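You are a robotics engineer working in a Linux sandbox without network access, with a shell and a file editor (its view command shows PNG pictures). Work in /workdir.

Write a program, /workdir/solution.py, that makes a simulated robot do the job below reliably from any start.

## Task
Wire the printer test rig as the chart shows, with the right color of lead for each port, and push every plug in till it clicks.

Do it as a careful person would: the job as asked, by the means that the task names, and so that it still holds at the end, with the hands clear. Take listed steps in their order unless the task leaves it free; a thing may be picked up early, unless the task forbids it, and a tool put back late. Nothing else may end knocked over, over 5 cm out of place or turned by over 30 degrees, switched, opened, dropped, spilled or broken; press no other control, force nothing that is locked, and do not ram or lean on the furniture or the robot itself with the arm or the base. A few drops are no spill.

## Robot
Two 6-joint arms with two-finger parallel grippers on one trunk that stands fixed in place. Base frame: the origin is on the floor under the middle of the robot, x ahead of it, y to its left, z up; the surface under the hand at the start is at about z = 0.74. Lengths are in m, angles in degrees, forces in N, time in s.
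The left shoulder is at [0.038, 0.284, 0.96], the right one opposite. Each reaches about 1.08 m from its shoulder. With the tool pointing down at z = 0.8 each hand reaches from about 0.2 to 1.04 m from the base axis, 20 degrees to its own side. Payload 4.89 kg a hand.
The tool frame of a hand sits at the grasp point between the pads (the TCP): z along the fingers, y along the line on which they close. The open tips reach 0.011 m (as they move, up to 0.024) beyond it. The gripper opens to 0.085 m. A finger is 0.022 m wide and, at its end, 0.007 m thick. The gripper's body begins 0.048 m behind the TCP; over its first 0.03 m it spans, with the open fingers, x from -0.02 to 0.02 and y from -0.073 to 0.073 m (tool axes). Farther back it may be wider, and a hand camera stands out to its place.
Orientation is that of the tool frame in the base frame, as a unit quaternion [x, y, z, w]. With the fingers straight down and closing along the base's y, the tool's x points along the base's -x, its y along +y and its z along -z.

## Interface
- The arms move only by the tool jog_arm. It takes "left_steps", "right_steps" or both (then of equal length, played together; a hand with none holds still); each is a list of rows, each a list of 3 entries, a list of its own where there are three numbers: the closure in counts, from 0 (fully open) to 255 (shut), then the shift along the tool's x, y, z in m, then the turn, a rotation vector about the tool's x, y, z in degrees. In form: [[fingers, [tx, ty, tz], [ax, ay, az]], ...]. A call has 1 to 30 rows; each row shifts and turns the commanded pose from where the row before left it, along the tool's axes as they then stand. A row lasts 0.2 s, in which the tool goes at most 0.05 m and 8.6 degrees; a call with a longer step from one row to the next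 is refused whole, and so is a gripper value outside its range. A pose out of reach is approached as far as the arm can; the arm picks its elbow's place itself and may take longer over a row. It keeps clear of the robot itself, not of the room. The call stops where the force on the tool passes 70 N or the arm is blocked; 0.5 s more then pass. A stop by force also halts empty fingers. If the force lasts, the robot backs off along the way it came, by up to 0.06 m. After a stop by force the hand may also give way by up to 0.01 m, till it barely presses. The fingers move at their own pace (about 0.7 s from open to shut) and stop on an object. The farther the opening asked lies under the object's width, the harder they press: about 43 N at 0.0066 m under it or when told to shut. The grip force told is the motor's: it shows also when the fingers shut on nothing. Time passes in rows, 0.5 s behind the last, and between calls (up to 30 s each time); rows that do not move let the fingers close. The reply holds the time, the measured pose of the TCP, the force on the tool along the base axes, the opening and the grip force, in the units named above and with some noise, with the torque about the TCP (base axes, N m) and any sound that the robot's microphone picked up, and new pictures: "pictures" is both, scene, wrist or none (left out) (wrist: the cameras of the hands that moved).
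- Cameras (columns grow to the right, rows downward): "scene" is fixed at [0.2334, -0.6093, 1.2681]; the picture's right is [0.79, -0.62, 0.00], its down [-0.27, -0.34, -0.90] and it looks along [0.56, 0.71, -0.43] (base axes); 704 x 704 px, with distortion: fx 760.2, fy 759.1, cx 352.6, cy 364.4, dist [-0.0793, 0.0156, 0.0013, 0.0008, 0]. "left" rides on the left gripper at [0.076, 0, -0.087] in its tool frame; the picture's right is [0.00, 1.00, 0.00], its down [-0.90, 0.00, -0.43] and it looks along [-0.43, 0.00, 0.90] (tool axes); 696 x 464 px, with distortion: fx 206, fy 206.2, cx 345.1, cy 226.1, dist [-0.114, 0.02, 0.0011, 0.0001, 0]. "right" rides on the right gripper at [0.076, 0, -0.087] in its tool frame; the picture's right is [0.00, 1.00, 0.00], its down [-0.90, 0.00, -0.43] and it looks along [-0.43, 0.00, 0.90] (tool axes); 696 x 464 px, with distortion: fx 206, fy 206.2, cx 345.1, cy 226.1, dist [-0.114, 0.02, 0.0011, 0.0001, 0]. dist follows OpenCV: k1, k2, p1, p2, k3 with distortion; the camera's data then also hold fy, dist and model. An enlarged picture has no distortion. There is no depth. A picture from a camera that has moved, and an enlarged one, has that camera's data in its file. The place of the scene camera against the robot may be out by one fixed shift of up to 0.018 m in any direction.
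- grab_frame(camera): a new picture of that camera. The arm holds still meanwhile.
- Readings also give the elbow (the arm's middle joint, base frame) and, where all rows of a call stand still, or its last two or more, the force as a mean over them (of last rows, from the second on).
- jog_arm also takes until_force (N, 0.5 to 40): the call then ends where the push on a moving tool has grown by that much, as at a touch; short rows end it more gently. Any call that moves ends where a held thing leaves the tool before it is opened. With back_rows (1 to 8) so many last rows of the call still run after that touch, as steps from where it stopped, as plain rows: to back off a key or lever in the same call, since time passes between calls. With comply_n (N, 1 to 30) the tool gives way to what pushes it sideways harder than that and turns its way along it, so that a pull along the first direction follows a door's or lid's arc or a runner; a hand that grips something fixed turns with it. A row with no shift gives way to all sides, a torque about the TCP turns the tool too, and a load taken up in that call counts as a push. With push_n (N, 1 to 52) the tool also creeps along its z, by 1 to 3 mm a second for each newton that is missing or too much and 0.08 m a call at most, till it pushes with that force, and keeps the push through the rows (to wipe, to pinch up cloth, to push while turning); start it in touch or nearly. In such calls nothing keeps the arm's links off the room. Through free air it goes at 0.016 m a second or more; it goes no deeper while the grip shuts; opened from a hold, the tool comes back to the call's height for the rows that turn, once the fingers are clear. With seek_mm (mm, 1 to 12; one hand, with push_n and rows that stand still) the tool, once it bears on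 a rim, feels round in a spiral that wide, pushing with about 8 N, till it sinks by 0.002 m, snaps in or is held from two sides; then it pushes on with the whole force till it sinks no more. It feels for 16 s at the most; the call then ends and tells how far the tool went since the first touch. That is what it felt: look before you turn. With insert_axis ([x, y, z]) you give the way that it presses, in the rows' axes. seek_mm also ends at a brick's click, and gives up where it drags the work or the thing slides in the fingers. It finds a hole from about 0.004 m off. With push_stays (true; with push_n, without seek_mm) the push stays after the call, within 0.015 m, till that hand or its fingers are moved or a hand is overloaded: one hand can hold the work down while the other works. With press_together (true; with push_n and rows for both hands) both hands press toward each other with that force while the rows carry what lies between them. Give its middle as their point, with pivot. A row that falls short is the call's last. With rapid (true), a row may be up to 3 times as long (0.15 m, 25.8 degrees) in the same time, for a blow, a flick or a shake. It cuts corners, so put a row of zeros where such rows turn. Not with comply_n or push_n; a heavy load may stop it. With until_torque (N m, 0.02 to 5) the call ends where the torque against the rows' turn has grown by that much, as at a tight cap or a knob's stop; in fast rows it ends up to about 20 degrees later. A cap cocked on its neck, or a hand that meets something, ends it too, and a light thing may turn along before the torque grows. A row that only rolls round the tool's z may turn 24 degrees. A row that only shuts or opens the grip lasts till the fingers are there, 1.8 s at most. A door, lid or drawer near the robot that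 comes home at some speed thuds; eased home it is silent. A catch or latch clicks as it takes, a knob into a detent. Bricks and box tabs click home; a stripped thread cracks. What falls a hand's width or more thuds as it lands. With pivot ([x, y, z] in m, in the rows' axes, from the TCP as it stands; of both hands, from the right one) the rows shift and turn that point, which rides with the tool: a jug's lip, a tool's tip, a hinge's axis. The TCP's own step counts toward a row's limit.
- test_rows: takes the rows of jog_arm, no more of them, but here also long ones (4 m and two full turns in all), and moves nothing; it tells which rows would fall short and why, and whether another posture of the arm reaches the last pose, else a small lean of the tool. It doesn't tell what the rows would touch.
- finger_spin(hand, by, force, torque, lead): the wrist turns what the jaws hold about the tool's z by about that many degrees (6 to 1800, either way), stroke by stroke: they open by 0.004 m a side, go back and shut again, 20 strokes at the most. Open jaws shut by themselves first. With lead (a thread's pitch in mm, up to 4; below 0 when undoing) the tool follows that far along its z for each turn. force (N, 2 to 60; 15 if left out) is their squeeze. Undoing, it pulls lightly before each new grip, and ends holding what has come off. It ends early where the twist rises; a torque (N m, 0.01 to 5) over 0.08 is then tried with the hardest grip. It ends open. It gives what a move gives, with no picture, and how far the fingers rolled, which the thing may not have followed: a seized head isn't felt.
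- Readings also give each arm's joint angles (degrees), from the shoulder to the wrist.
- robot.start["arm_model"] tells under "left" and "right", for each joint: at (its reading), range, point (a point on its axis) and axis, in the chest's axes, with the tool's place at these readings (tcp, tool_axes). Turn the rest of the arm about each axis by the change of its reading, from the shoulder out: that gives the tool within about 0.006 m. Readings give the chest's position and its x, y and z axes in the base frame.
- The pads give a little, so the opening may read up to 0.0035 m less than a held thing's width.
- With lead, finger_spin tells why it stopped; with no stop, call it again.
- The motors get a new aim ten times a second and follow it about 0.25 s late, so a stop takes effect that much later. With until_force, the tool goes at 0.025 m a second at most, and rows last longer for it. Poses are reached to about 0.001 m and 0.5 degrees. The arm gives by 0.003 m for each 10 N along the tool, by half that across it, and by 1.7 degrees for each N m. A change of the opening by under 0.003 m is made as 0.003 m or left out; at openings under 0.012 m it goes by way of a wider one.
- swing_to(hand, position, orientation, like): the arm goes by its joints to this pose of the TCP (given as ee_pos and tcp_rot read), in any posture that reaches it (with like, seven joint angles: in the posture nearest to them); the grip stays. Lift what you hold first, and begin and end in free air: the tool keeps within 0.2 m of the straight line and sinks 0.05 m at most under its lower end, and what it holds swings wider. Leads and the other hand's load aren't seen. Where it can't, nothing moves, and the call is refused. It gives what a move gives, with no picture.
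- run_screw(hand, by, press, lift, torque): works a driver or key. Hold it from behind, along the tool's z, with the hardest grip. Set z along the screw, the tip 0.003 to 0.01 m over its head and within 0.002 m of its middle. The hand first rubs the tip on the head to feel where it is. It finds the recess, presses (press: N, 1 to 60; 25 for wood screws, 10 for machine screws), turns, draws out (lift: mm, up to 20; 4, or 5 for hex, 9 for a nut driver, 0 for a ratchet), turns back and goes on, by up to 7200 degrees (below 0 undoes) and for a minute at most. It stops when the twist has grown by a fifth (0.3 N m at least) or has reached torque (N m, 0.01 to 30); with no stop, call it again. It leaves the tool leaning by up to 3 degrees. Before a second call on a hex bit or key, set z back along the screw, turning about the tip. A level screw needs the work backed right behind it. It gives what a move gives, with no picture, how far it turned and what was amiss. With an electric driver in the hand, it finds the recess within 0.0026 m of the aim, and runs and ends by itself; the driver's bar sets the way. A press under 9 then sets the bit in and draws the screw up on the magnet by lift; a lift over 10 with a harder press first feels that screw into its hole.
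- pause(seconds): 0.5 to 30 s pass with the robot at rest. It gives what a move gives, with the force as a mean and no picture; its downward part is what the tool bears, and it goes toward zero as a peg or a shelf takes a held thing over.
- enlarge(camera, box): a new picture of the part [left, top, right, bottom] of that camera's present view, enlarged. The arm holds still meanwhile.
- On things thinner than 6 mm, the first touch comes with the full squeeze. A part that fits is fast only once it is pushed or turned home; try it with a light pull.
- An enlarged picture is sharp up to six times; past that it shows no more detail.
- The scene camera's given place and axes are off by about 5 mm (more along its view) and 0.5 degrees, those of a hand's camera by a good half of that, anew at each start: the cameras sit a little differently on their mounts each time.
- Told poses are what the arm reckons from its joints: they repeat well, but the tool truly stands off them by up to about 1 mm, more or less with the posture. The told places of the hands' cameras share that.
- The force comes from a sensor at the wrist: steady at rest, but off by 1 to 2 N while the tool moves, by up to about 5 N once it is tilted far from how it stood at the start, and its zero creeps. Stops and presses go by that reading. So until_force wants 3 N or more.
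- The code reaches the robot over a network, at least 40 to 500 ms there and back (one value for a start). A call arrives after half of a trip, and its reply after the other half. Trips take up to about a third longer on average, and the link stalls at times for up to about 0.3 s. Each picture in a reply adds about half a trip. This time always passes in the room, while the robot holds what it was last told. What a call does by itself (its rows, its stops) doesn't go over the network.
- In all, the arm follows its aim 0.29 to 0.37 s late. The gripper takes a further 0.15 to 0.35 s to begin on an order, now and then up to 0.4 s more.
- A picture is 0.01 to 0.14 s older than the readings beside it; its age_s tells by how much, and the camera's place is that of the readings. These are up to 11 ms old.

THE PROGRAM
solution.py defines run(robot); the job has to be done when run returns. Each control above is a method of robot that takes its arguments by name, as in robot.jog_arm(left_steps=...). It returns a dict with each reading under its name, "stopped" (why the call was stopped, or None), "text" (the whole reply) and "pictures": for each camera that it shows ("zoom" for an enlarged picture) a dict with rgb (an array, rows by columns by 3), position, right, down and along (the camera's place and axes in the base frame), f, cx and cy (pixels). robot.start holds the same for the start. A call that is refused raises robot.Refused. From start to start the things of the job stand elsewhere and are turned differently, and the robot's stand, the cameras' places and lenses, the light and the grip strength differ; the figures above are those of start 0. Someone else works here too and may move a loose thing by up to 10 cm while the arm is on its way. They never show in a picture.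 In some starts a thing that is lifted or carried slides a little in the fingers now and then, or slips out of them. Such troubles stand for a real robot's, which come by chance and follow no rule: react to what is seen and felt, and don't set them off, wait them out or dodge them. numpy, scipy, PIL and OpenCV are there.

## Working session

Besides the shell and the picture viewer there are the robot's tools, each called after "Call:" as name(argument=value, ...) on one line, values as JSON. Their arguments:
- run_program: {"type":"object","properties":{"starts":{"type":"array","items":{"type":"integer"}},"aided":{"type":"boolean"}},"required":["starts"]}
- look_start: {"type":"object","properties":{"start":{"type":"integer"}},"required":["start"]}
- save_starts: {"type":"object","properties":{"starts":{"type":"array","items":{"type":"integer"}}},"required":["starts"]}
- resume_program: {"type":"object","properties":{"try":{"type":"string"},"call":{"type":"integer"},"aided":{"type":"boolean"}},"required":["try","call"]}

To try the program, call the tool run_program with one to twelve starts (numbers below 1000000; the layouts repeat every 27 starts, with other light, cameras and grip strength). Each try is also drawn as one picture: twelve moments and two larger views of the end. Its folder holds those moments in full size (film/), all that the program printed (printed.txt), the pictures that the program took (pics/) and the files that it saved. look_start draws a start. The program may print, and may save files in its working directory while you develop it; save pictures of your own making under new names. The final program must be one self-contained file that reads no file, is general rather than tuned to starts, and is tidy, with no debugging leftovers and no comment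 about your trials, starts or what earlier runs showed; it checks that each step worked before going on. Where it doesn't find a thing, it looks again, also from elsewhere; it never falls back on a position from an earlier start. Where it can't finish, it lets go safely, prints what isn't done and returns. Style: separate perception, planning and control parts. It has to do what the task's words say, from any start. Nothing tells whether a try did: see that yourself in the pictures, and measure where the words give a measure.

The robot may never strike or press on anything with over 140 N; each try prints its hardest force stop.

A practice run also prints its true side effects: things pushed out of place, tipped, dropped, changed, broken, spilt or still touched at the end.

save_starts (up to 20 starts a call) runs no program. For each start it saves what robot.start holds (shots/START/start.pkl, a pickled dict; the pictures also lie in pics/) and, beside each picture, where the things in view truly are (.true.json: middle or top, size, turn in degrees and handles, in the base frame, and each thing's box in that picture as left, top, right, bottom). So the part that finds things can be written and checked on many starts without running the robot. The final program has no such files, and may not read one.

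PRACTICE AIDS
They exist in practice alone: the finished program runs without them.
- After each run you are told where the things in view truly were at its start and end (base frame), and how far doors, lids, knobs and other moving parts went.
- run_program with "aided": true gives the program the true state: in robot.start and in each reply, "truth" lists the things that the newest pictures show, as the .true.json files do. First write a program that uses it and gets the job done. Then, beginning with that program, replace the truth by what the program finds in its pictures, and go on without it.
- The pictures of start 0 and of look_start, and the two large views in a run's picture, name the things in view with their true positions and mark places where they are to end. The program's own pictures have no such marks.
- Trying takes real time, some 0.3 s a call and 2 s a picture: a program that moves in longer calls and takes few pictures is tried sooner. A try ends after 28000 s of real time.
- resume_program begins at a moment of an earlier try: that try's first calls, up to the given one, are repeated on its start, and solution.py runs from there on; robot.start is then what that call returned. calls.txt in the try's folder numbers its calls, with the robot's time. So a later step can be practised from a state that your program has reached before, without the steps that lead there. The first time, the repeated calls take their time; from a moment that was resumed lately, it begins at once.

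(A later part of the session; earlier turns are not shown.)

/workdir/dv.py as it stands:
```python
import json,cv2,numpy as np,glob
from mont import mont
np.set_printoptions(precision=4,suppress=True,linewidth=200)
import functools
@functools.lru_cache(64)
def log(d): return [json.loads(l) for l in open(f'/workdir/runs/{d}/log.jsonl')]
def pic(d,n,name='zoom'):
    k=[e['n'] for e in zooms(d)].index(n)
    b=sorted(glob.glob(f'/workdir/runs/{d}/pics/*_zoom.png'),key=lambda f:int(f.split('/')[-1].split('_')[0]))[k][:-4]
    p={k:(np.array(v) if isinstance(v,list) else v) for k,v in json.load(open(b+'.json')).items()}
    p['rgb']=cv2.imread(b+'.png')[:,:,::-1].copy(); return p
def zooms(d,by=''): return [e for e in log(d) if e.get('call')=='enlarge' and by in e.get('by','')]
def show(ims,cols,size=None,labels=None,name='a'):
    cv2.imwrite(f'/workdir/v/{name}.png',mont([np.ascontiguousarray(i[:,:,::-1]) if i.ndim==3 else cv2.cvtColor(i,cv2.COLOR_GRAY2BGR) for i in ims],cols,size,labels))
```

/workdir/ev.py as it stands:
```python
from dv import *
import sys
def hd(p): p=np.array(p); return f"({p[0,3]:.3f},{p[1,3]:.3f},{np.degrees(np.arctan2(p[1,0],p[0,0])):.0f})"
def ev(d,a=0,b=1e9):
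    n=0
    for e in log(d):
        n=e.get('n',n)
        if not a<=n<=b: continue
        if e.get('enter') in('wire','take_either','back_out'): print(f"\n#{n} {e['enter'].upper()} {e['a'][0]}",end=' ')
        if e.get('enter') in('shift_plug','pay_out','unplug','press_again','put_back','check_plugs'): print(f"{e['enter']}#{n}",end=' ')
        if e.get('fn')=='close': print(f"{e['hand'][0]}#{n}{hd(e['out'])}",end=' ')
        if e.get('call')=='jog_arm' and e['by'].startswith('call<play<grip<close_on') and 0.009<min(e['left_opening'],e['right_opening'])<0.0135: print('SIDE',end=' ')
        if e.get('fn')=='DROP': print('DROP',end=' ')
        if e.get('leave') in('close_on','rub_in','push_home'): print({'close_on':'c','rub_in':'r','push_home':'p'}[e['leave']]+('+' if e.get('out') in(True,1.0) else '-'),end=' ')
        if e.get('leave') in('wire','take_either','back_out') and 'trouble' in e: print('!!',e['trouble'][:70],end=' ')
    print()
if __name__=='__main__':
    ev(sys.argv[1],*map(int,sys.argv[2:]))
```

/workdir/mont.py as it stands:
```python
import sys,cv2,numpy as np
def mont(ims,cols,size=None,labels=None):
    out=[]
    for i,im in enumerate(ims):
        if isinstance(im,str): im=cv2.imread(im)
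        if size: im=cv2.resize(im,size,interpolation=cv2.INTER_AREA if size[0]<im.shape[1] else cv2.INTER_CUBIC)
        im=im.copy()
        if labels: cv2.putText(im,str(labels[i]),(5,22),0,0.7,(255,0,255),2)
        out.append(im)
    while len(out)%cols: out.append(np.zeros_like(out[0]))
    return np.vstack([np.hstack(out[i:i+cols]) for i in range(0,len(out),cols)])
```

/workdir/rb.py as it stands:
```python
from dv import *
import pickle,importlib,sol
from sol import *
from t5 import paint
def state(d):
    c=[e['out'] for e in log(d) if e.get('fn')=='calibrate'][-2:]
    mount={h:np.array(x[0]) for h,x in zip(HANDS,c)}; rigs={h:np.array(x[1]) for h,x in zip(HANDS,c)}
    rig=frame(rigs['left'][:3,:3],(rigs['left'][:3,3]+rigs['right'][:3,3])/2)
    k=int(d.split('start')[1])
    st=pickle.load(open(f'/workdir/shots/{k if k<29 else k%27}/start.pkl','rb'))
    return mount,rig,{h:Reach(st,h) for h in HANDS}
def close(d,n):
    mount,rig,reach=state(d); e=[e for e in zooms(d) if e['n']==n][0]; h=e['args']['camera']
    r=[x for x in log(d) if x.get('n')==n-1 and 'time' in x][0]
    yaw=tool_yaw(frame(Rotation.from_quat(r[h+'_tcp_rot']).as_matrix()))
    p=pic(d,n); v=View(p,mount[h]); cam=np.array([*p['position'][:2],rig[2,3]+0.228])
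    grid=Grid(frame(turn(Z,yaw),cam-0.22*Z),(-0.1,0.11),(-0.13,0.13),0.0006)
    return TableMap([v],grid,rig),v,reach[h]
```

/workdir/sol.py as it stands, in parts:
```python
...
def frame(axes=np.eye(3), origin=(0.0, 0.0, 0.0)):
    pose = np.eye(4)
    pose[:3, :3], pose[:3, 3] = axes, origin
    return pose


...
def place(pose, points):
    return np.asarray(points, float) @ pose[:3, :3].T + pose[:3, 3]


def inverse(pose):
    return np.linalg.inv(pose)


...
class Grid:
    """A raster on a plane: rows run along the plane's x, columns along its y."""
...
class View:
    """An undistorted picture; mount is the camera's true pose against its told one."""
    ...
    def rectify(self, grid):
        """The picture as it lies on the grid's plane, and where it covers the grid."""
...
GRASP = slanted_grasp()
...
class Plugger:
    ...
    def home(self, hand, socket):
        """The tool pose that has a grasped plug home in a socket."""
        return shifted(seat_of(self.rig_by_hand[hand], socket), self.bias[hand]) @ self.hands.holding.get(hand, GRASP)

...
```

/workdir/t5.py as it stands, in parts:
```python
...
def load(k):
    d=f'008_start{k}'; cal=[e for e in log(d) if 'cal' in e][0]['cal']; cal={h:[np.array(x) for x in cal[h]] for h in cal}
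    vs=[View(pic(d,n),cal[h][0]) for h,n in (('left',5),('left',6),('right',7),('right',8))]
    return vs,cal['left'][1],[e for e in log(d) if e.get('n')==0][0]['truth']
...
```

```bash
cd /workdir; for s in 1 3 5 6; do echo "=== $s"; python ev.py 018_start$s | cut -c1-900; done
```

```text
=== 1

#30 WIRE yellow l#33(0.616,0.372,93) c+ r#40(0.640,-0.115,-90) shift_plug#40 c+ r#50(0.622,-0.115,-90) c+ DROP !! a plug slipped from the right hand 
#58 BACK_OUT yellow 
#59 WIRE yellow pay_out#59 r#68(0.638,-0.126,-88) shift_plug#68 c+ r#78(0.625,-0.111,-93) c+ DROP !! a plug slipped from the left hand 
#86 BACK_OUT yellow 
#87 WIRE yellow pay_out#87 l#100(0.647,0.312,90) c+ r+ p- press_again#114 !! a plug did not stay in its socket 
#119 BACK_OUT yellow 
#121 WIRE yellow pay_out#121 l#134(0.632,0.298,11) shift_plug#134 SIDE c+ put_back#138 pay_out#149 l#159(0.640,0.333,24) shift_plug#159 SIDE c+ put_back#163 pay_out#174 l#187(0.665,0.318,155) shift_plug#187 SIDE c+ put_back#191 pay_out#202 l#212(0.630,0.352,39) shift_plug#212 SIDE c+ !! a plug keeps lying on its side 
#216 BACK_OUT yellow put_back#216 put_back#227 
#239 WIRE red l#242(0.723,0.240,88) c+ DROP !! a plug slipped from the left hand 
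#249 BACK_OUT red 
#257 WIRE white l#260(0.680,0.394,90) c+ r#267(0.689,-0.093,-90) c+ r+ p+ r+ p+ 
#296 WIRE blue l#299(0.665,0.256,96) c+ r#306(0.637,-0.226,-102) c+ r+ p+ r+ p+ 
#335 WIRE red r#338(0.713,-0.252,-92) c+ l#345(0.723,0.235,87) c+ r+ p+ r+ p+ 
#374 WIRE green l#377(0.758,0.270,90) shift_plug#377 c+ l#387(0.746,0.255,88) c+ r#394(0.755,-0.231,-90) shift_plug#394 c+ r#404(0.737,-0.230,-92) c+ r+ p+ r+ p+ 
#433 WIRE yellow l#437(0.702,0.329,141) shift_plug#437 SIDE c+ put_back#441 l#450(0.687,0.283,93) SIDE c+ pay_out#454 r#467(0.681,-0.079,-102) SIDE c+ put_back#471 pay_out#482 l#492(0.681,0.286,138) c- l#500(0.682,0.286,138) c- l#508(0.680,0.286,138) shift_plug#508 c- l#516(0.680,0.286,137) c- l#524(0.681,0.285,137) c- l#532(0.681,0.286,137) shift_plug#532 c- !! the yellow plug could not be grasped 
#537 BACK_OUT yellow 
#539 WIRE yellow pay_out#539 l#549(0.678,0.288,138) c- l#557(0.678,0.287,138) c- l#565(0.678,0.287,138) shift_plug#565 c- l#573(0.678,0.286,137) c- l#581(0.679,0.286,137) c- l#589(0.678,0.285,137) shift_plug#589 c- !! the yellow plug could not be grasped 
#594 BACK_OUT yellow 
#596 WIRE yellow pay_out#596 l#606(0.681,0.286,138) c- l#614(0.681,0.286,138) c- l#622(0.681,0.286,137) shift_plug#622 c- l#630(0.681,0.285,137) c- l#638(0.681,0.286,135) SIDE c+ put_back#642 pay_out#653 l#663(0.686,0.297,120) SIDE c+ put_back#667 pay_out#678 l#691(0.728,0.245,82) c+ r- r- r- r+ p- press_again#712 p+ r- r- r- r+ p- press_again#737 !! a plug did not stay in its socket 
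#742 BACK_OUT yellow unplug#746 
#751 WIRE yellow pay_out#751 r#764(0.587,-0.080,-177) SIDE c+ put_back#768 pay_out#779 r#789(0.684,-0.163,-54) SIDE c+ put_back#793 pay_out#804 r#814(0.714,-0.132,-98) c+ r+ p+ r+ p- press_again#838 p- 
=== 3

#30 WIRE red l#33(0.792,0.164,84) shift_plug#33 c+ l#43(0.792,0.134,90) c+ r#53(0.764,-0.352,-92) c+ DROP !! a plug slipped from the right hand 
#61 BACK_OUT red 
#62 WIRE red pay_out#62 r#73(0.775,-0.208,82) shift_plug#73 !! there is no room to take the red plug 
#73 BACK_OUT red 
#74 WIRE red pay_out#74 r#86(0.776,-0.201,81) shift_plug#86 !! there is no room to take the red plug 
#86 BACK_OUT red 
#87 WIRE red pay_out#87 r#99(0.776,-0.202,81) shift_plug#99 !! there is no room to take the red plug 
#99 BACK_OUT red put_back#100 
#112 WIRE yellow l#115(0.694,0.227,90) c+ DROP !! a plug slipped from the left hand 
#122 BACK_OUT yellow 
#130 WIRE green l#133(0.835,0.273,84) shift_plug#133 c+ l#143(0.742,0.259,114) shift_plug#143 c+ l#153(0.735,0.260,105) c+ r#160(0.798,-0.210,-101) shift_plug#160 c- r#166(0.798,-0.221,-99) shift_plug#166 c+ put_back#170 r#184(0.738,-0.339,-84) c+ r+ p+ r+ p+ 
#213 WIRE white l#216(0.784,0.272,78) c+ r#223(0.752,-0.210,-98) shift_plug#223 c+ r#233(0.760,-0.206,-90) c+ r+ p+ r+ p+ 
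#262 WIRE blue l#265(0.708,0.150,87) c+ r#272(0.694,-0.326,-95) c+ r+ p+ r+ p- press_again#296 p+ 
#311 WIRE yellow l#315(0.827,-0.060,-85) shift_plug#315 !! there is no room to take the yellow plug 
#315 BACK_OUT yellow 
#323 WIRE yellow r#327(0.827,-0.059,-85) shift_plug#327 !! there is no room to take the yellow plug 
#327 BACK_OUT yellow 
=== 5

#30 WIRE yellow l#33(0.656,0.299,88) c+ r#40(0.645,-0.188,-93) shift_plug#40 c+ r#50(0.656,-0.179,-87) shift_plug#50 c+ r#60(0.663,-0.169,-73) shift_plug#60 c+ r#70(0.660,-0.174,-72) shift_plug#70 c+ r#80(0.657,-0.178,-75) shift_plug#80 c+ r#90(0.663,-0.169,-69) c+ DROP !! a plug slipped from the right hand 
#98 BACK_OUT yellow 
#99 WIRE yellow pay_out#99 r#108(0.660,-0.294,-88) c+ DROP !! a plug slipped from the left hand 
#116 BACK_OUT yellow 
#117 WIRE yellow pay_out#117 l#126(0.651,0.164,95) c+ r+ p- press_again#140 !! a plug did not stay in its socket 
#145 BACK_OUT yellow 
#147 WIRE yellow pay_out#147 l#157(0.635,0.198,43) shift_plug#157 SIDE c+ put_back#161 pay_out#172 l#182(0.635,0.206,52) SIDE c+ put_back#186 pay_out#197 l#210(0.681,0.143,132) shift_plug#210 !! there is no room to take the yellow plug 
#210 BACK_OUT yellow put_back#211 
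#223 WIRE green l#226(0.758,0.208,88) shift_plug#226 c+ DROP !! a plug slipped from the left hand 
#233 BACK_OUT green 
#241 WIRE blue l#244(0.670,0.124,85) c+ r#251(0.751,-0.337,-82) c+ r+ p+ r+ p+ 
#280 WIRE white l#283(0.727,0.220,114) shift_plug#283 c+ l#293(0.724,0.237,104) c+ r#300(0.673,-0.168,-140) c+ r+ p+ r+ p+ 
#329 WIRE red l#332(0.727,0.156,88) c+ r#339(0.697,-0.337,-101) c+ r- r+ p- press_again#356 !! a plug did not stay in its socket 
#361 BACK_OUT red 
#363 WIRE red pay_out#363 l#376(0.771,0.170,87) shift_plug#376 !! there is no room to take the red plug 
#376 BACK_OUT red 
#377 WIRE red pay_out#377 l#387(0.685,0.185,112) c+ r+ p+ r- r+ p- press_again#415 p+ 
=== 6

#30 WIRE red l#33(0.721,0.238,95) c+ r#40(0.731,-0.249,-92) c+ DROP !! a plug slipped from the right hand 
#48 BACK_OUT red 
#49 WIRE red pay_out#49 r#59(0.736,-0.276,-90) c+ DROP !! a plug slipped from the left hand 
#67 BACK_OUT red 
#68 WIRE red pay_out#68 l#80(0.729,0.152,85) shift_plug#80 c+ l#90(0.655,0.108,-68) c+ r- r- r+ p- press_again#110 !! a plug did not stay in its socket 
#115 BACK_OUT red 
#117 WIRE red pay_out#117 l#127(0.736,0.166,82) shift_plug#127 c+ l#137(0.718,0.168,85) c+ r- r- r+ p- press_again#155 !! a plug did not stay in its socket 
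#160 BACK_OUT red put_back#162 
#174 WIRE yellow l#177(0.615,0.306,93) c+ DROP !! a plug slipped from the left hand 
#184 BACK_OUT yellow 
#192 WIRE blue l#195(0.679,0.222,90) shift_plug#195 c+ l#205(0.660,0.207,95) c+ r#212(0.693,-0.279,-90) shift_plug#212 c+ r#222(0.682,-0.280,-90) c+ r+ p+ r+ p+ 
#251 WIRE white l#254(0.686,0.370,93) c+ r#261(0.706,-0.118,-90) shift_plug#261 c+ r#271(0.694,-0.119,-90) c+ r+ p+ r+ p+ 
#300 WIRE yellow r#303(0.642,-0.178,-88) c+ l#310(0.619,0.308,93) c+ r+ p+ r+ p+ 
#339 WIRE green l#342(0.738,0.294,92) c+ r#349(0.758,-0.190,-88) shift_plug#349 c+ r#359(0.693,-0.177,-107) c+ r+ p+ r+ p- press_again#383 !! a plug did not stay in its socket 
#388 BACK_OUT green unplug#392 
#397 WIRE green pay_out#397 r#410(0.718,-0.152,155) shift_plug#410 SIDE c+ put_back#414 pay_out#425 r#435(0.680,-0.206,-144) shift_plug#435 SIDE c+ put_back#439 pay_out#450 r#463(0.733,-0.153,-132) shift_plug#463 SIDE c+ put_back#467 pay_out#478 r#488(0.713,-0.223,-125) SIDE c+ !! a plug keeps lying on its side 
#492 BACK_OUT green 
#492 WIRE green put_back#492 pay_out#503 r#513(0.682,-0.218,-133) SIDE c+ put_back#517 pay_out#528 r#538(0.669,-0.221,-132) SIDE c+ put_back#542 pay_out#553 r#566(0.706,-0.144,-141) shift_plug#566 SIDE c+ put_back#570 pay_out#581 r#591(0.664,-0.214,-137) shift_plug#591 SIDE c+ !! a plug keeps lying on its side 
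#595 BACK_OUT green 
#595 WIRE green put_back#595 pay_out#606 r#616(0.678,-0.211,-133) SIDE c+ put_back#620 pay_out#631 r#641(0.675,-0.202,-137) SIDE c+ put_back#645 pay_out#656 r#669(0.709,-0.142,-144) shift_plug#669 SIDE c+ put_back#673 pay_out#684 r#694(0.680,-0.215,-133) SIDE c+ !! a plug keeps lying on its side 
#698 BACK_OUT green put_back#698 put_back#709 
```

```bash
cd /workdir; cat > inh.py <<'E'
from dv import *
def insertions(d):
    L=log(d); out=[]; cur=None
    for e in L:
        if e.get('enter')=='insert': cur=dict(d=d,hand=e['a'][0],socket=e['a'][1],res='',n=None,colour=col)
        if e.get('enter')=='wire': col=e['a'][0]
        if cur is not None:
            if e.get('call')=='enlarge' and cur['n'] is None: cur['n']=e['n']
            if e.get('fn')=='home' and 'home' not in cur: cur['home']=np.array(e['out'])
            if e.get('leave') in('rub_in','push_home'): cur['res']+=e['leave'][0]+('+' if e.get('out') in(True,1.0) else '-')
            if e.get('leave')=='insert': cur['ok']='trouble' not in e; out.append(cur); cur=None
    return out
if __name__=='__main__':
    I=[i for s in (1,3,5,6) for i in insertions(f'018_start{s}') if i['n']]
    bad=[i for i in I if i['res']!='r+p+']; good=[i for i in I if i['res']=='r+p+']
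    S=bad+good[:16-len(bad)]
    show([pic(i['d'],i['n'])['rgb'][:,130:570] for i in S],4,(400,420),[f"{i['d'][-1]}:{i['n']} {i['res']}" for i in S])
E
python inh.py
```

```text
(no output)
```

View /workdir/v/a.png

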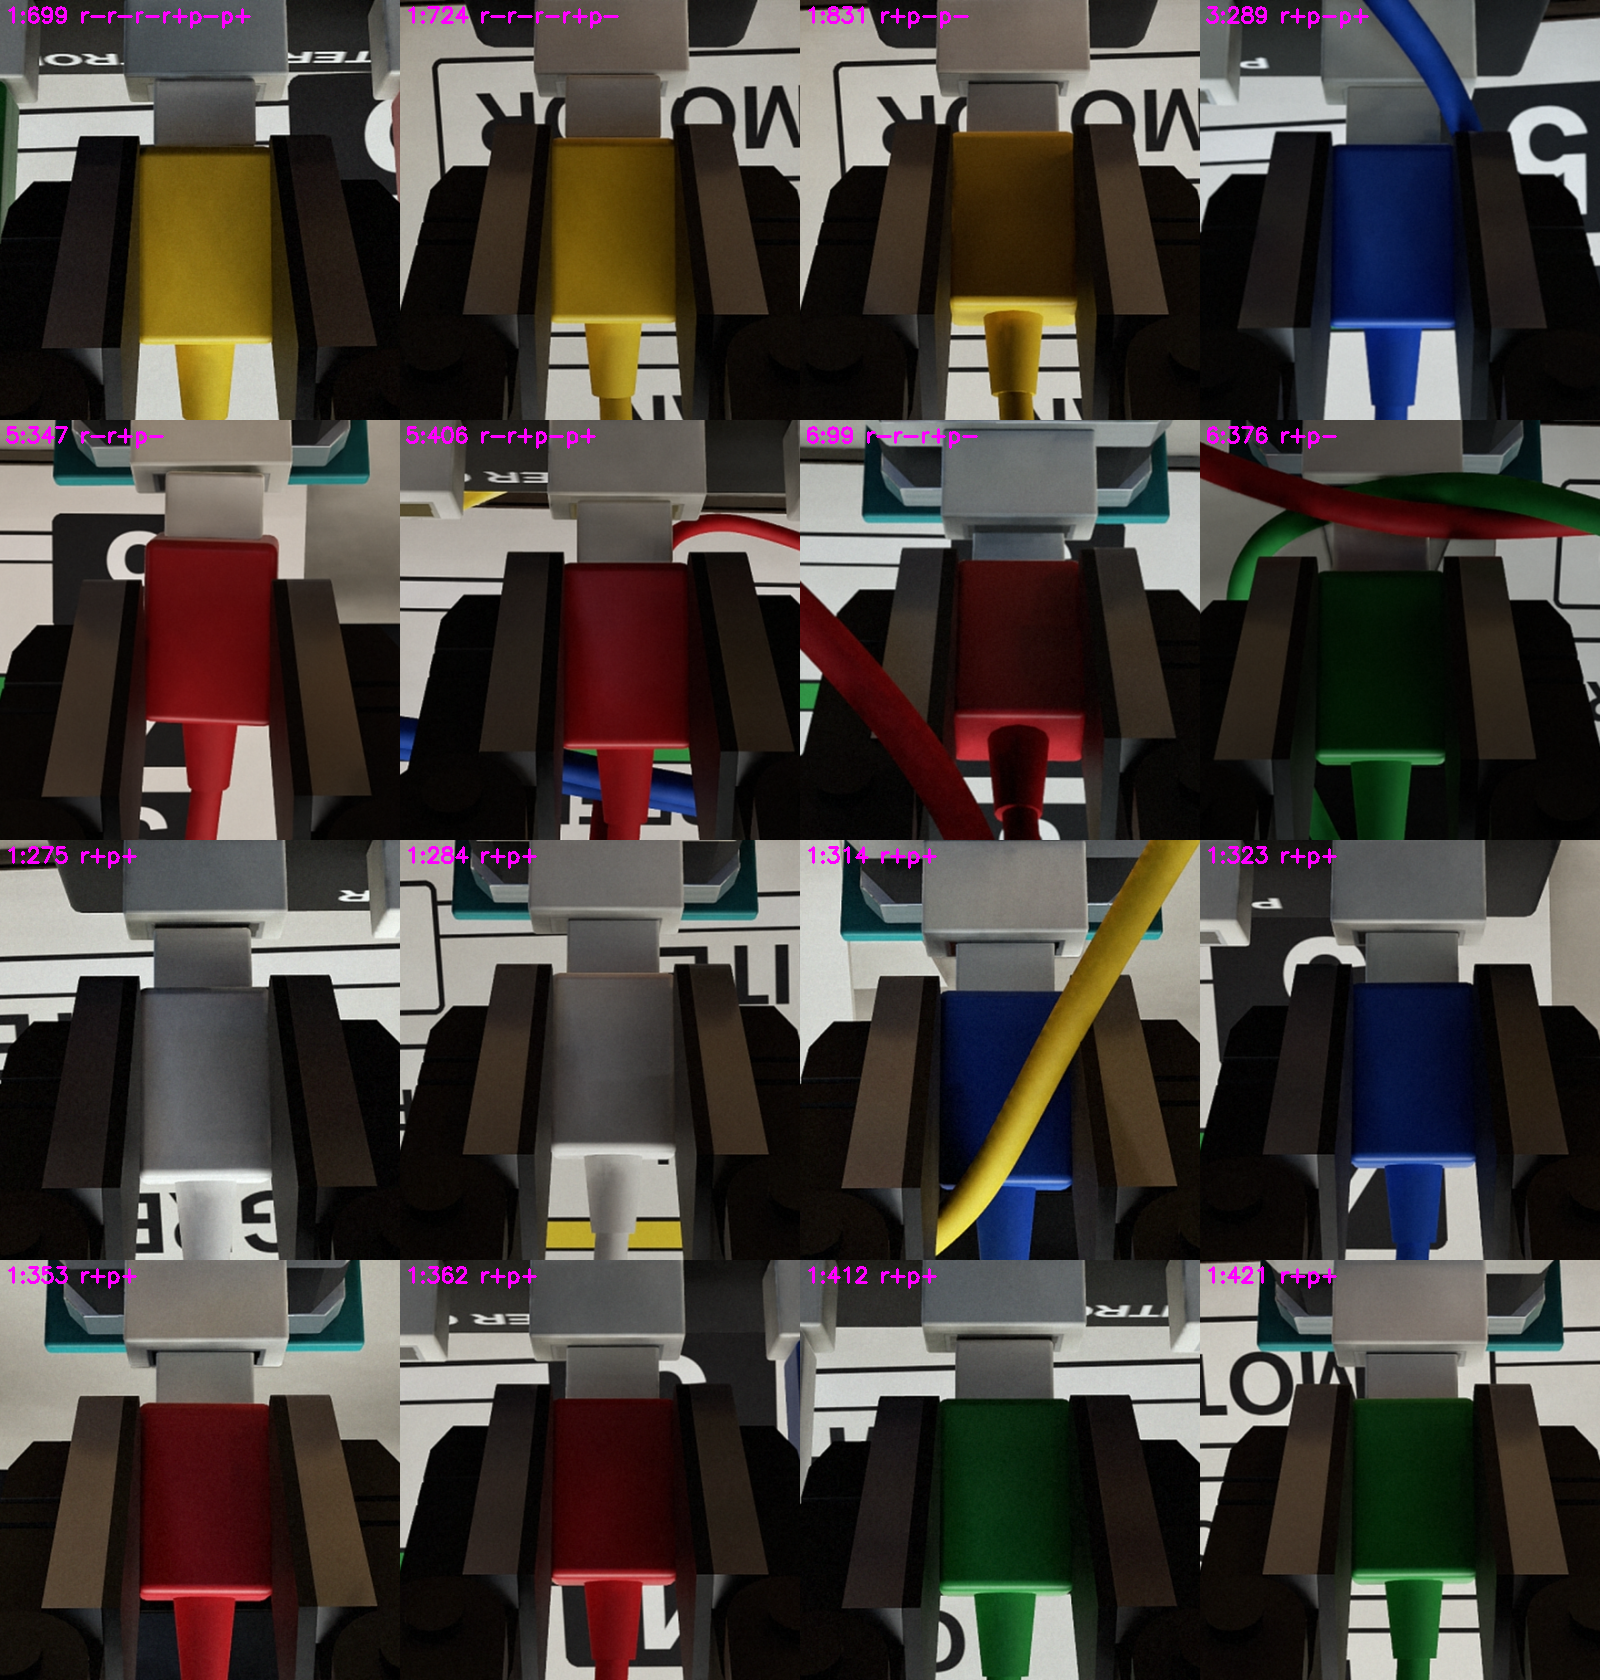

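```bash
cd /workdir; cat > tr.py <<'E'
from dv import *
import sys
def tr(d,a,b):
    L=log(d); home=None; n=0
    for e in L:
        n=e.get('n',n)
        if e.get('fn')=='home': home=np.array(e['out']); hand=e['hand']
        if a<=n<=b and e.get('call') in('jog_arm','pause') and home is not None:
            by=[x for x in e['by'].split('<') if x not in('call','play','g','move','press','carry')][:2]
            print(n,'<'.join(by)[:24].ljust(24),np.round((np.array(e[hand+'_ee_pos'])-home[:3,3])*1000,1),np.round(e[hand+'_wrist_force'],0),e[hand+'_opening'],e.get('heard') or '',(e.get('stopped') or '')[:30])
if __name__=='__main__':
    a=sys.argv[1:]
    for i in range(0,len(a),3): print('--',a[i]); tr(a[i],int(a[i+1]),int(a[i+2]))
E
python tr.py 018_start3 287 303 018_start5 345 359 018_start5 404 421 018_start6 374 386 018_start1 106 117 018_start1 829 845
```

```text
-- 018_start3
287 find_hole<insert         [-0.4  0.7 19.9] [-2. -1. -2.] 0.0158  
288 feel<find_hole           [-0.3 -0.7  7.6] [-1. -1. -2.] 0.0158  stopped in row 7 (right hand):
290 rub_in<find_hole         [1.1 0.4 4.3] [ 1. -3.  8.] 0.0158  
291 push_home<insert         [1.2 0.6 3.3] [-6. -8. 19.] 0.0158  
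292 push_home<insert         [0.7 0.4 1.8] [-8. -7. 27.] 0.0158  
293 push_home<insert         [0.5 0.3 1.4] [-7. -7. 33.] 0.0158  
294 push_home<insert         [1.3 0.6 2.3] [ 0. -3. -1.] 0.0158  
295 grip<release             [0.8 1.3 1.3] [-1. -2. -3.] 0.0238  
296 release<insert           [-26.8   0.4  29.5] [-1. -1. -4.] 0.0238  
297 take_seated<press_again  [-28.2   0.9  29.6] [-1. -1. -3.] 0.0238  
298 feel<take_seated         [ 0.1 -0.3  1.5] [-2. -1. -2.] 0.0238  
299 grip<take_seated         [-0.2  0.2  2. ] [ 1.  1. -3.] 0.0158  
300 push_home<press_again    [-0.4  0.4  0.6] [-5. -3. 17.] 0.0158  
301 push_home<press_again    [-0.9  0.4 -0.7] [-7. -3. 28.] 0.0158 snap 
302 push_home<press_again    [-0.   0.4  0.3] [-1. -1. -1.] 0.0158  
303 grip<release             [-0.3  0.6 -1.5] [-2. -1. -3.] 0.0238  
-- 018_start5
345 find_hole<insert         [ 0.1 -0.6 19.8] [ 0. -1. -0.] 0.016  
346 feel<find_hole           [ 0.3 -0.6 15.9] [ 2. -1.  0.] 0.016  stopped in row 4 (left hand): 
348 rub_in<find_hole         [ 0.3 -0.3 14.9] [ 2. -3. 19.] 0.016  
349 find_hole<insert         [ 1.4  1.1 18.1] [ 0. -1.  0.] 0.016  
350 rub_in<find_hole         [ 3.5 -0.3 13.3] [ 4. -2. 14.] 0.016  
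351 push_home<insert         [ 6.4 -0.3 10.2] [ 8. -1. 21.] 0.016  
352 push_home<insert         [ 8.9 -0.4  4.1] [ 6. -1. 22.] 0.016  
353 push_home<insert         [ 9.9 -0.3  2.1] [ 0.  2. 34.] 0.016  
354 push_home<insert         [11.3 -0.3  3. ] [ 3. -1.  3.] 0.016  
355 grip<release             [10.5  0.1  1.4] [ 1. -0.  0.] 0.0242  
356 release<insert           [-17.5   0.2  29.7] [ 1. -1. -0.] 0.0242  
357 take_seated<press_again  [-28.    0.6  29.4] [ 2. -0.  0.] 0.0242  
358 feel<take_seated         [-0.1  0.1  0.6] [ 1. -0.  0.] 0.0242  
359 grip<take_seated         [-0.1  0.1  0.7] [ 1. -1. -1.] 0.0  
-- 018_start5
404 find_hole<insert         [ 0.2  0.1 19.6] [ 1. -0.  2.] 0.016  
405 feel<find_hole           [ 0.5 -0.2  8.4] [2. 0. 2.] 0.016  stopped in row 6 (right hand):
407 rub_in<find_hole         [-0.3  0.4  8. ] [-1. -2. 19.] 0.016  
408 find_hole<insert         [ 1.6 -0.7 10.3] [1. 0. 1.] 0.016  
409 rub_in<find_hole         [2.1 0.1 5.3] [-0. -2. 16.] 0.016  
410 push_home<insert         [1.6 0.1 4.2] [-2. -3. 24.] 0.016  
411 push_home<insert         [1.5 0.1 3. ] [-2. -4. 32.] 0.016  
412 push_home<insert         [0.6 0.4 0.3] [-4. -4. 34.] 0.016  
413 push_home<insert         [1.4 0.1 0. ] [ 5. -1.  3.] 0.016 snap 
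414 grip<release             [ 1.4 -0.2 -0. ] [ 1. -2.  1.] 0.023  
415 release<insert           [-27.8   1.1  28.1] [ 2. -0.  1.] 0.023  
416 take_seated<press_again  [-28.3  -0.2  30. ] [ 1. -0.  1.] 0.023  
417 feel<take_seated         [ 0.2 -0.1  2.2] [-0. -3.  3.] 0.023  
418 grip<take_seated         [-0.1  0.2  1.2] [0. 0. 1.] 0.016  
419 push_home<press_again    [-0.1  0.2  1.2] [ 1. -0.  2.] 0.016  
420 grip<release             [-0.2 -0.1  1.3] [ 1. -2.  2.] 0.0238  
421 release<press_again      [-28.2   0.4  29.5] [ 1. -0.  1.] 0.0242  
-- 018_start6
374 find_hole<insert         [ 0.2  0.4 19.9] [ 0.  1. -4.] 0.0159  
375 feel<find_hole           [ 0.4  0.1 11.2] [ 0.  1. -2.] 0.0159  stopped in row 6 (right hand):
377 rub_in<find_hole         [ 0.2 -1.2  8.9] [-1. -2. 12.] 0.0159  
378 push_home<insert         [-0.  -4.1  8. ] [-2. -6. 20.] 0.0159  
379 push_home<insert         [-1.2 -7.6  6.2] [-5. -8. 26.] 0.0159  
380 push_home<insert         [-0.9 -8.4  5.5] [-4. -3. 32.] 0.0159  
381 push_home<insert         [-0.3 -8.9  6. ] [ 2.  2. -1.] 0.0159  
382 grip<release             [-0.8 -9.   4.5] [ 1.  1. -4.] 0.024  
383 release<insert           [-29.2  -8.8  32.6] [ 1.  1. -4.] 0.024  
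384 take_seated<press_again  [-28.    0.5  29.8] [ 1.  1. -4.] 0.024  
385 feel<take_seated         [ 0.4 -0.3  1.9] [ 1.  1. -4.] 0.024  
386 grip<take_seated         [ 0.4 -0.4  1.4] [ 1.  1. -3.] 0.0  
-- 018_start1
106 find_hole<insert         [ 0.5 -0.2 19.1] [-0.  0. -4.] 0.016  
107 feel<find_hole           [0.4 0.3 1.8] [ 0.  0. -4.] 0.016  
108 rub_in<find_hole         [ 0.2  0.  -1.5] [-2.  1. 11.] 0.016  
109 push_home<insert         [ 0.   0.  -1.8] [-3.  2. 22.] 0.016  
110 push_home<insert         [-0.1  0.  -2. ] [-4.  2. 28.] 0.016  
111 push_home<insert         [ 0.1  0.  -3.6] [-4.  3. 31.] 0.0167  
112 push_home<insert         [ 0.4  0.3 -3.2] [ 1.  0. -0.] 0.0167  
113 grip<release             [ 0.3 -0.1 -4.6] [ 1.  1. -3.] 0.0232  
114 release<insert           [-28.    0.   23.7] [ 0.  0. -4.] 0.0232  
115 take_seated<press_again  [-28.3  -0.2  29.3] [ 0.  0. -4.] 0.0232  
116 feel<take_seated         [0.3 0.3 1.2] [ 0.  0. -3.] 0.0232  
117 grip<take_seated         [0.3 0.3 1.3] [ 0.  0. -3.] 0.0  
-- 018_start1
829 find_hole<insert         [-0.2  0.3 20.1] [-2. -2.  2.] 0.016  
830 feel<find_hole           [-0.8 -0.3  9.3] [-3. -2.  2.] 0.016  stopped in row 7 (right hand):
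832 rub_in<find_hole         [-0.9  0.1  5.7] [-9. -5. 15.] 0.016  
833 push_home<insert         [-1.4  0.3  4.9] [-7. -5. 24.] 0.016  
834 push_home<insert         [-1.6  0.4  4.4] [-8. -6. 34.] 0.016  
835 push_home<insert         [-1.  -0.   3.1] [-6. -6. 36.] 0.016  
836 push_home<insert         [0.1 0.2 3.7] [-1. -2.  4.] 0.016  
837 grip<release             [ 0.1 -0.   2.7] [-2. -2.  1.] 0.0239  
838 release<insert           [-28.3   0.1  31.3] [-1. -2.  1.] 0.0239  
839 take_seated<press_again  [-28.3   0.2  29.4] [-1. -2.  2.] 0.0239  
840 feel<take_seated         [-0.3  0.4  1.4] [-1. -2.  1.] 0.0239  
841 grip<take_seated         [-0.3  0.2  1.6] [-3. -4.  2.] 0.016  
842 push_home<press_again    [-0.4 -0.  -0.3] [-6. -5. 22.] 0.016  
843 push_home<press_again    [-0.6 -0.2 -1. ] [-7. -6. 33.] 0.016  
844 push_home<press_again    [-0.7 -0.3 -2.1] [-6. -4. 37.] 0.0167  
845 push_home<press_again    [-0.2 -0.2 -1.7] [ 0. -3.  4.] 0.0167  
```

```bash
cd /workdir; python - <<'E'
from dv import *
e=[e for e in zooms('018_start5') if e['n']==347][0]
print(e.keys())
for t in e['truth']: print(t)
p=pic('018_start5',347); print({k:v for k,v in p.items() if k!='rgb'},p['rgb'].shape)
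c=[('018_start3',73),('018_start3',315),('018_start1',100),('018_start1',134),('018_start1',159),('018_start5',210),('018_start5',376),('018_start6',80),('018_start6',435)]
show([pic(d,n)['rgb'] for d,n in c],3,(520,350),[d[-1]+':'+str(n) for d,n in c])
E
```

```text
dict_keys(['n', 'call', 'by', 'cpu', 'args', 'stopped', '5.86 times; it has an f, cx and cy of its own', 'truth', 'text'])
{'name': 'motor lead', 'centre': [0.86, 0.02, 0.822], 'corners': [[0.882, -0.062, 0.796], [0.828, 0.119, 0.835], [0.828, 0.119, 0.835], [0.866, -0.068, 0.791]], 'top_z': 0.855}
{'name': 'motor plug', 'centre': [0.827, 0.12, 0.818], 'size': [0.016, 0.012, 0.039], 'yaw': 89.0, 'tilt': 2, 'foot_top_z': [0.798, 0.837]}
{'name': 'motor plug', 'centre': [0.844, 0.054, 0.8], 'size': [0.016, 0.012, 0.039], 'yaw': 90.0, 'tilt': 2, 'foot_top_z': [0.78, 0.819]}
{'name': 'motor lead', 'centre': [0.818, 0.037, 0.866], 'corners': [[0.867, 0.154, 0.868], [0.836, 0.184, 0.841], [0.745, -0.065, 0.925], [0.766, -0.061, 0.937]], 'top_z': 0.945}
{'name': 'motor plug', 'centre': [0.83, 0.185, 0.825], 'size': [0.016, 0.012, 0.039], 'yaw': 93.0, 'tilt': 21, 'foot_top_z': [0.804, 0.845]}
{'name': 'motor plug', 'centre': [0.744, -0.065, 0.908], 'size': [0.016, 0.012, 0.039], 'yaw': 90.0, 'tilt': 4, 'foot_top_z': [0.888, 0.928]}
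{'name': 'motor lead', 'centre': [0.832, -0.088, 0.801], 'corners': [[0.885, -0.132, 0.797], [0.853, -0.051, 0.795], [0.77, -0.013, 0.754], [0.831, -0.157, 0.804]], 'top_z': 0.843}
{'name': 'motor plug', 'centre': [0.762, 0.002, 0.752], 'size': [0.016, 0.012, 0.039], 'yaw': -162.0, 'tilt': 81, 'foot_top_z': [0.739, 0.764]}
{'name': 'motor plug', 'centre': [0.791, -0.022, 0.849], 'size': [0.016, 0.012, 0.039], 'yaw': 176.0, 'tilt': 108, 'foot_top_z': [0.834, 0.864]}
{'name': 'motor lead', 'centre': [0.755, -0.048, 0.743], 'corners': [[0.755, -0.254, 0.746], [0.756, 0.158, 0.746], [0.756, 0.158, 0.746], [0.755, -0.254, 0.746]], 'top_z': 0.746}
{'name': 'motor plug', 'centre': [0.756, 0.176, 0.746], 'size': [0.016, 0.012, 0.039], 'yaw': 0.0, 'tilt': 90, 'foot_top_z': [0.74, 0.752]}
{'name': 'motor plug', 'centre': [0.755, -0.271, 0.746], 'size': [0.016, 0.012, 0.039], 'yaw': 179.0, 'tilt': 90, 'foot_top_z': [0.74, 0.752]}
{'name': 'motor lead', 'centre': [0.883, -0.091, 0.849], 'corners': [[0.938, -0.088, 0.89], [0.855, -0.041, 0.808], [0.826, -0.14, 0.835], [0.826, -0.14, 0.84]], 'top_z': 0.912}
{'name': 'motor plug', 'centre': [0.844, -0.074, 0.799], 'size': [0.016, 0.012, 0.039], 'yaw': 91.0, 'tilt': 0, 'foot_top_z': [0.78, 0.819]}
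{'name': 'motor plug', 'centre': [0.827, -0.14, 0.818], 'size': [0.016, 0.012, 0.039], 'yaw': 90.0, 'tilt': 2, 'foot_top_z': [0.798, 0.837]}
{'name': 'knurled nut', 'centre': [0.8, 0.33, 0.747], 'size': [0.025, 0.025, 0.014], 'yaw': -90.0, 'tilt': 0, 'foot_top_z': [0.74, 0.754]}
{'position': array([0.6932, 0.1848, 0.8522]), 'right': array([0.0025, 1.    , 0.0015]), 'down': array([ 0.339 , -0.0023,  0.9408]), 'along': array([ 0.9408, -0.0017, -0.339 ]), 'f': 1206.3, 'cx': 354.6, 'cy': 29.8, 'age_s': 0.048} (460, 696, 3)
```

View /workdir/v/a.png

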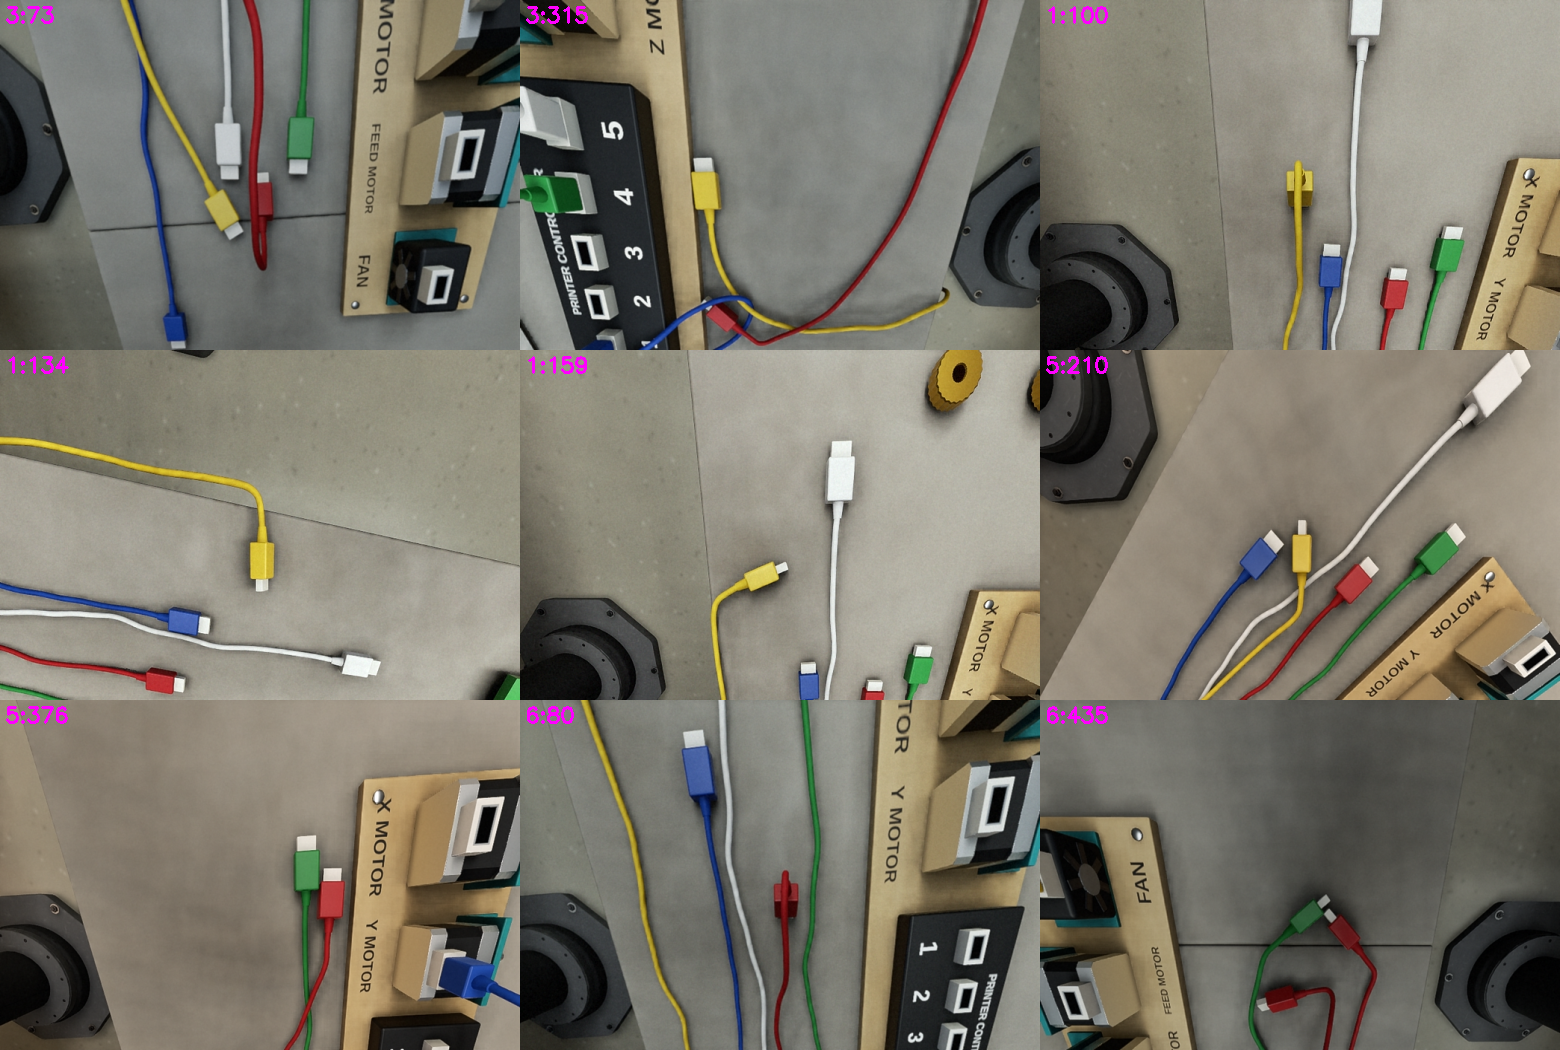

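```bash
cd /workdir; cat > inhset.py <<'E'
from rb import *
from inh import insertions
import pickle,glob,os
S=[]
for d in sorted(os.listdir('runs')):
    if d[:3] not in ('013','014','017','018') and int(d[:3])<19: continue
    try: mount,rig,reach=state(d)
    except Exception as ex: continue
    L=log(d)
    for e in zooms(d):
        if 'find_hole' not in e['by'] and 'rub_in' not in e['by'] and 'in_hand' not in e['by']: continue
        if 'truth' not in e or not e['truth']: continue
        h=e['args']['camera']; r=[x for x in L if x.get('n',1e9)<e['n'] and 'time' in x][-1]
        tool=frame(Rotation.from_quat(r[h+'_tcp_rot']).as_matrix(),r[h+'_ee_pos'])
        pl=[t for t in e['truth'] if t['name']=='motor plug']
        t=min(pl,key=lambda t:np.linalg.norm(np.array(t['centre'])-place(tool@inverse(GRASP),[-0.0105,0,0])))
        p=pic(d,e['n'])
        S.append(dict(d=d,n=e['n'],hand=h,tool=tool,pic=p,mount=mount[h],truth=t))
pickle.dump(S,open('/tmp/inh.pkl','wb')); print(len(S))
for s in S:
    c=place(inverse(s['tool']@inverse(GRASP)),s['truth']['centre'])*1000
    s['c']=c
c=np.array([s['c'] for s in S]); t=np.array([s['truth']['tilt'] for s in S])
print(np.median(c,0),np.percentile(t,[25,50,75,90]))
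for s in S:
    if s['truth']['tilt']>6 or np.abs(s['c']-np.median(c,0)).max()>2.2: print(s['d'],s['n'],s['hand'],np.round(s['c']-np.median(c,0),1),s['truth']['tilt'])
E
python inhset.py; python - <<'E'
import pickle,cv2,numpy as np
from dv import *
S=pickle.load(open('/tmp/inh.pkl','rb'))
show([S[3]['pic']['rgb'],S[20]['pic']['rgb']],2,(800,530))
E
```

```text
106
[-10.9392  -0.1107  -0.1499] [0.   1.   2.75 8.  ]
017_start3 89 left [ 0.6 -0.5 -0.9] 8
017_start5 196 right [ 1.5 -0.1  1.1] 12
017_start6 608 left [-0.  -0.3  5.4] 27
017_start6 673 left [-0.2 -0.2  3.1] 23
017_start6 768 left [-0.  -0.4  4.8] 23
017_start6 792 right [ 0.9 -0.3  3.1] 18
018_start1 699 left [-0.1  0.5  1.8] 13
018_start1 724 right [-0.6 -0.1  2. ] 11
018_start1 831 right [-0.3 -0.2  1.8] 8
018_start5 347 left [ 7.6 -0.7 -2.2] 21
018_start5 406 right [ 1.1 -0.2 -0.2] 10
018_start6 99 left [-0.9 -0.5  4.3] 23
```

View /workdir/v/a.png

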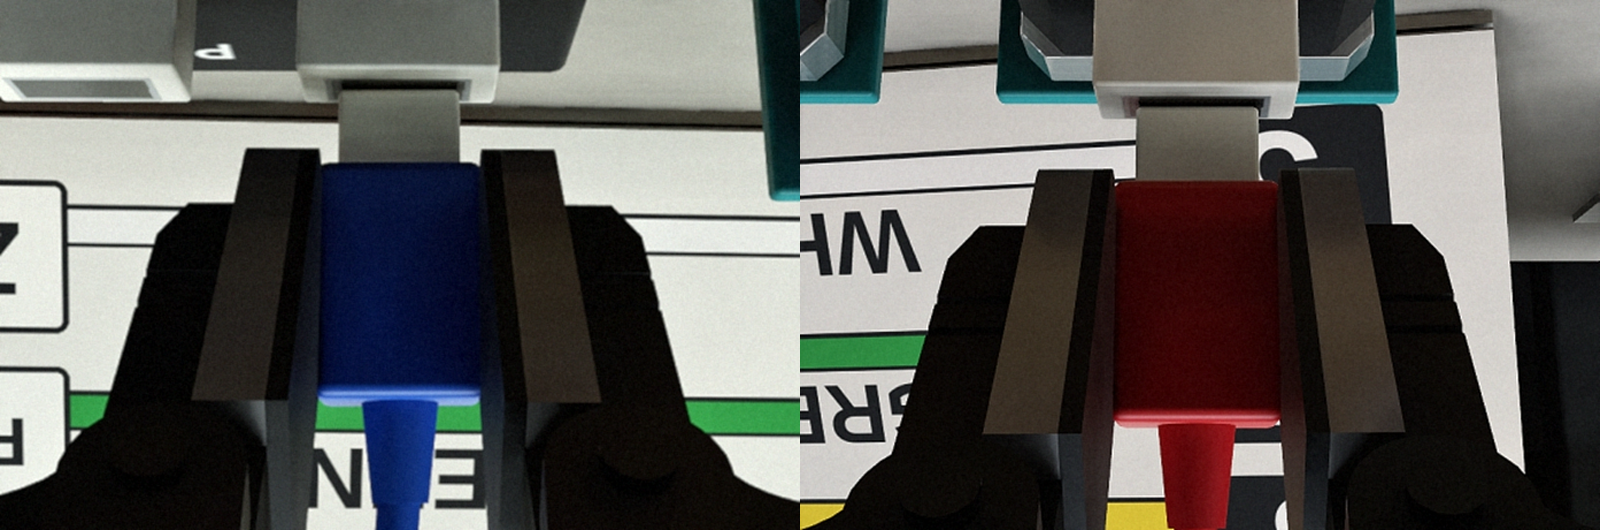

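```bash
cd /workdir; cat > t8.py <<'E'
from sol import *
from dv import show
import pickle,time,sys
S=pickle.load(open('/tmp/inh.pkl','rb'))
def prof(s,z,xs):
    v=View(s['pic'],s['mount']); plug=s['tool']@inverse(GRASP)
    g=Grid(plug@frame(origin=(0,0,z)),(-0.042,0.014),(-0.014,0.014),0.00005)
    return v.rectify(g)[0]
ims=[]
for k in (3,20,40):
    for z in (0.006,0.0):
        im=prof(S[k],z,None).copy()
        im=np.clip((im/255.)**0.6*255,0,255).astype(np.uint8)
        for x in (-36,-24,0,9): cv2.line(im,(0,int((x+42)*20)),(40,int((x+42)*20)),(255,0,255),1)
        for y in (-8,-6.25,-4,-3,3,4,6.25,8): cv2.line(im,(int((y+14)*20),0),(int((y+14)*20),60),(255,0,255),1)
        ims.append(im)
show(ims,6,(280,560))
show(ims[:4],4,(480,960))
E
python t8.py
```

```text
(no output)
```

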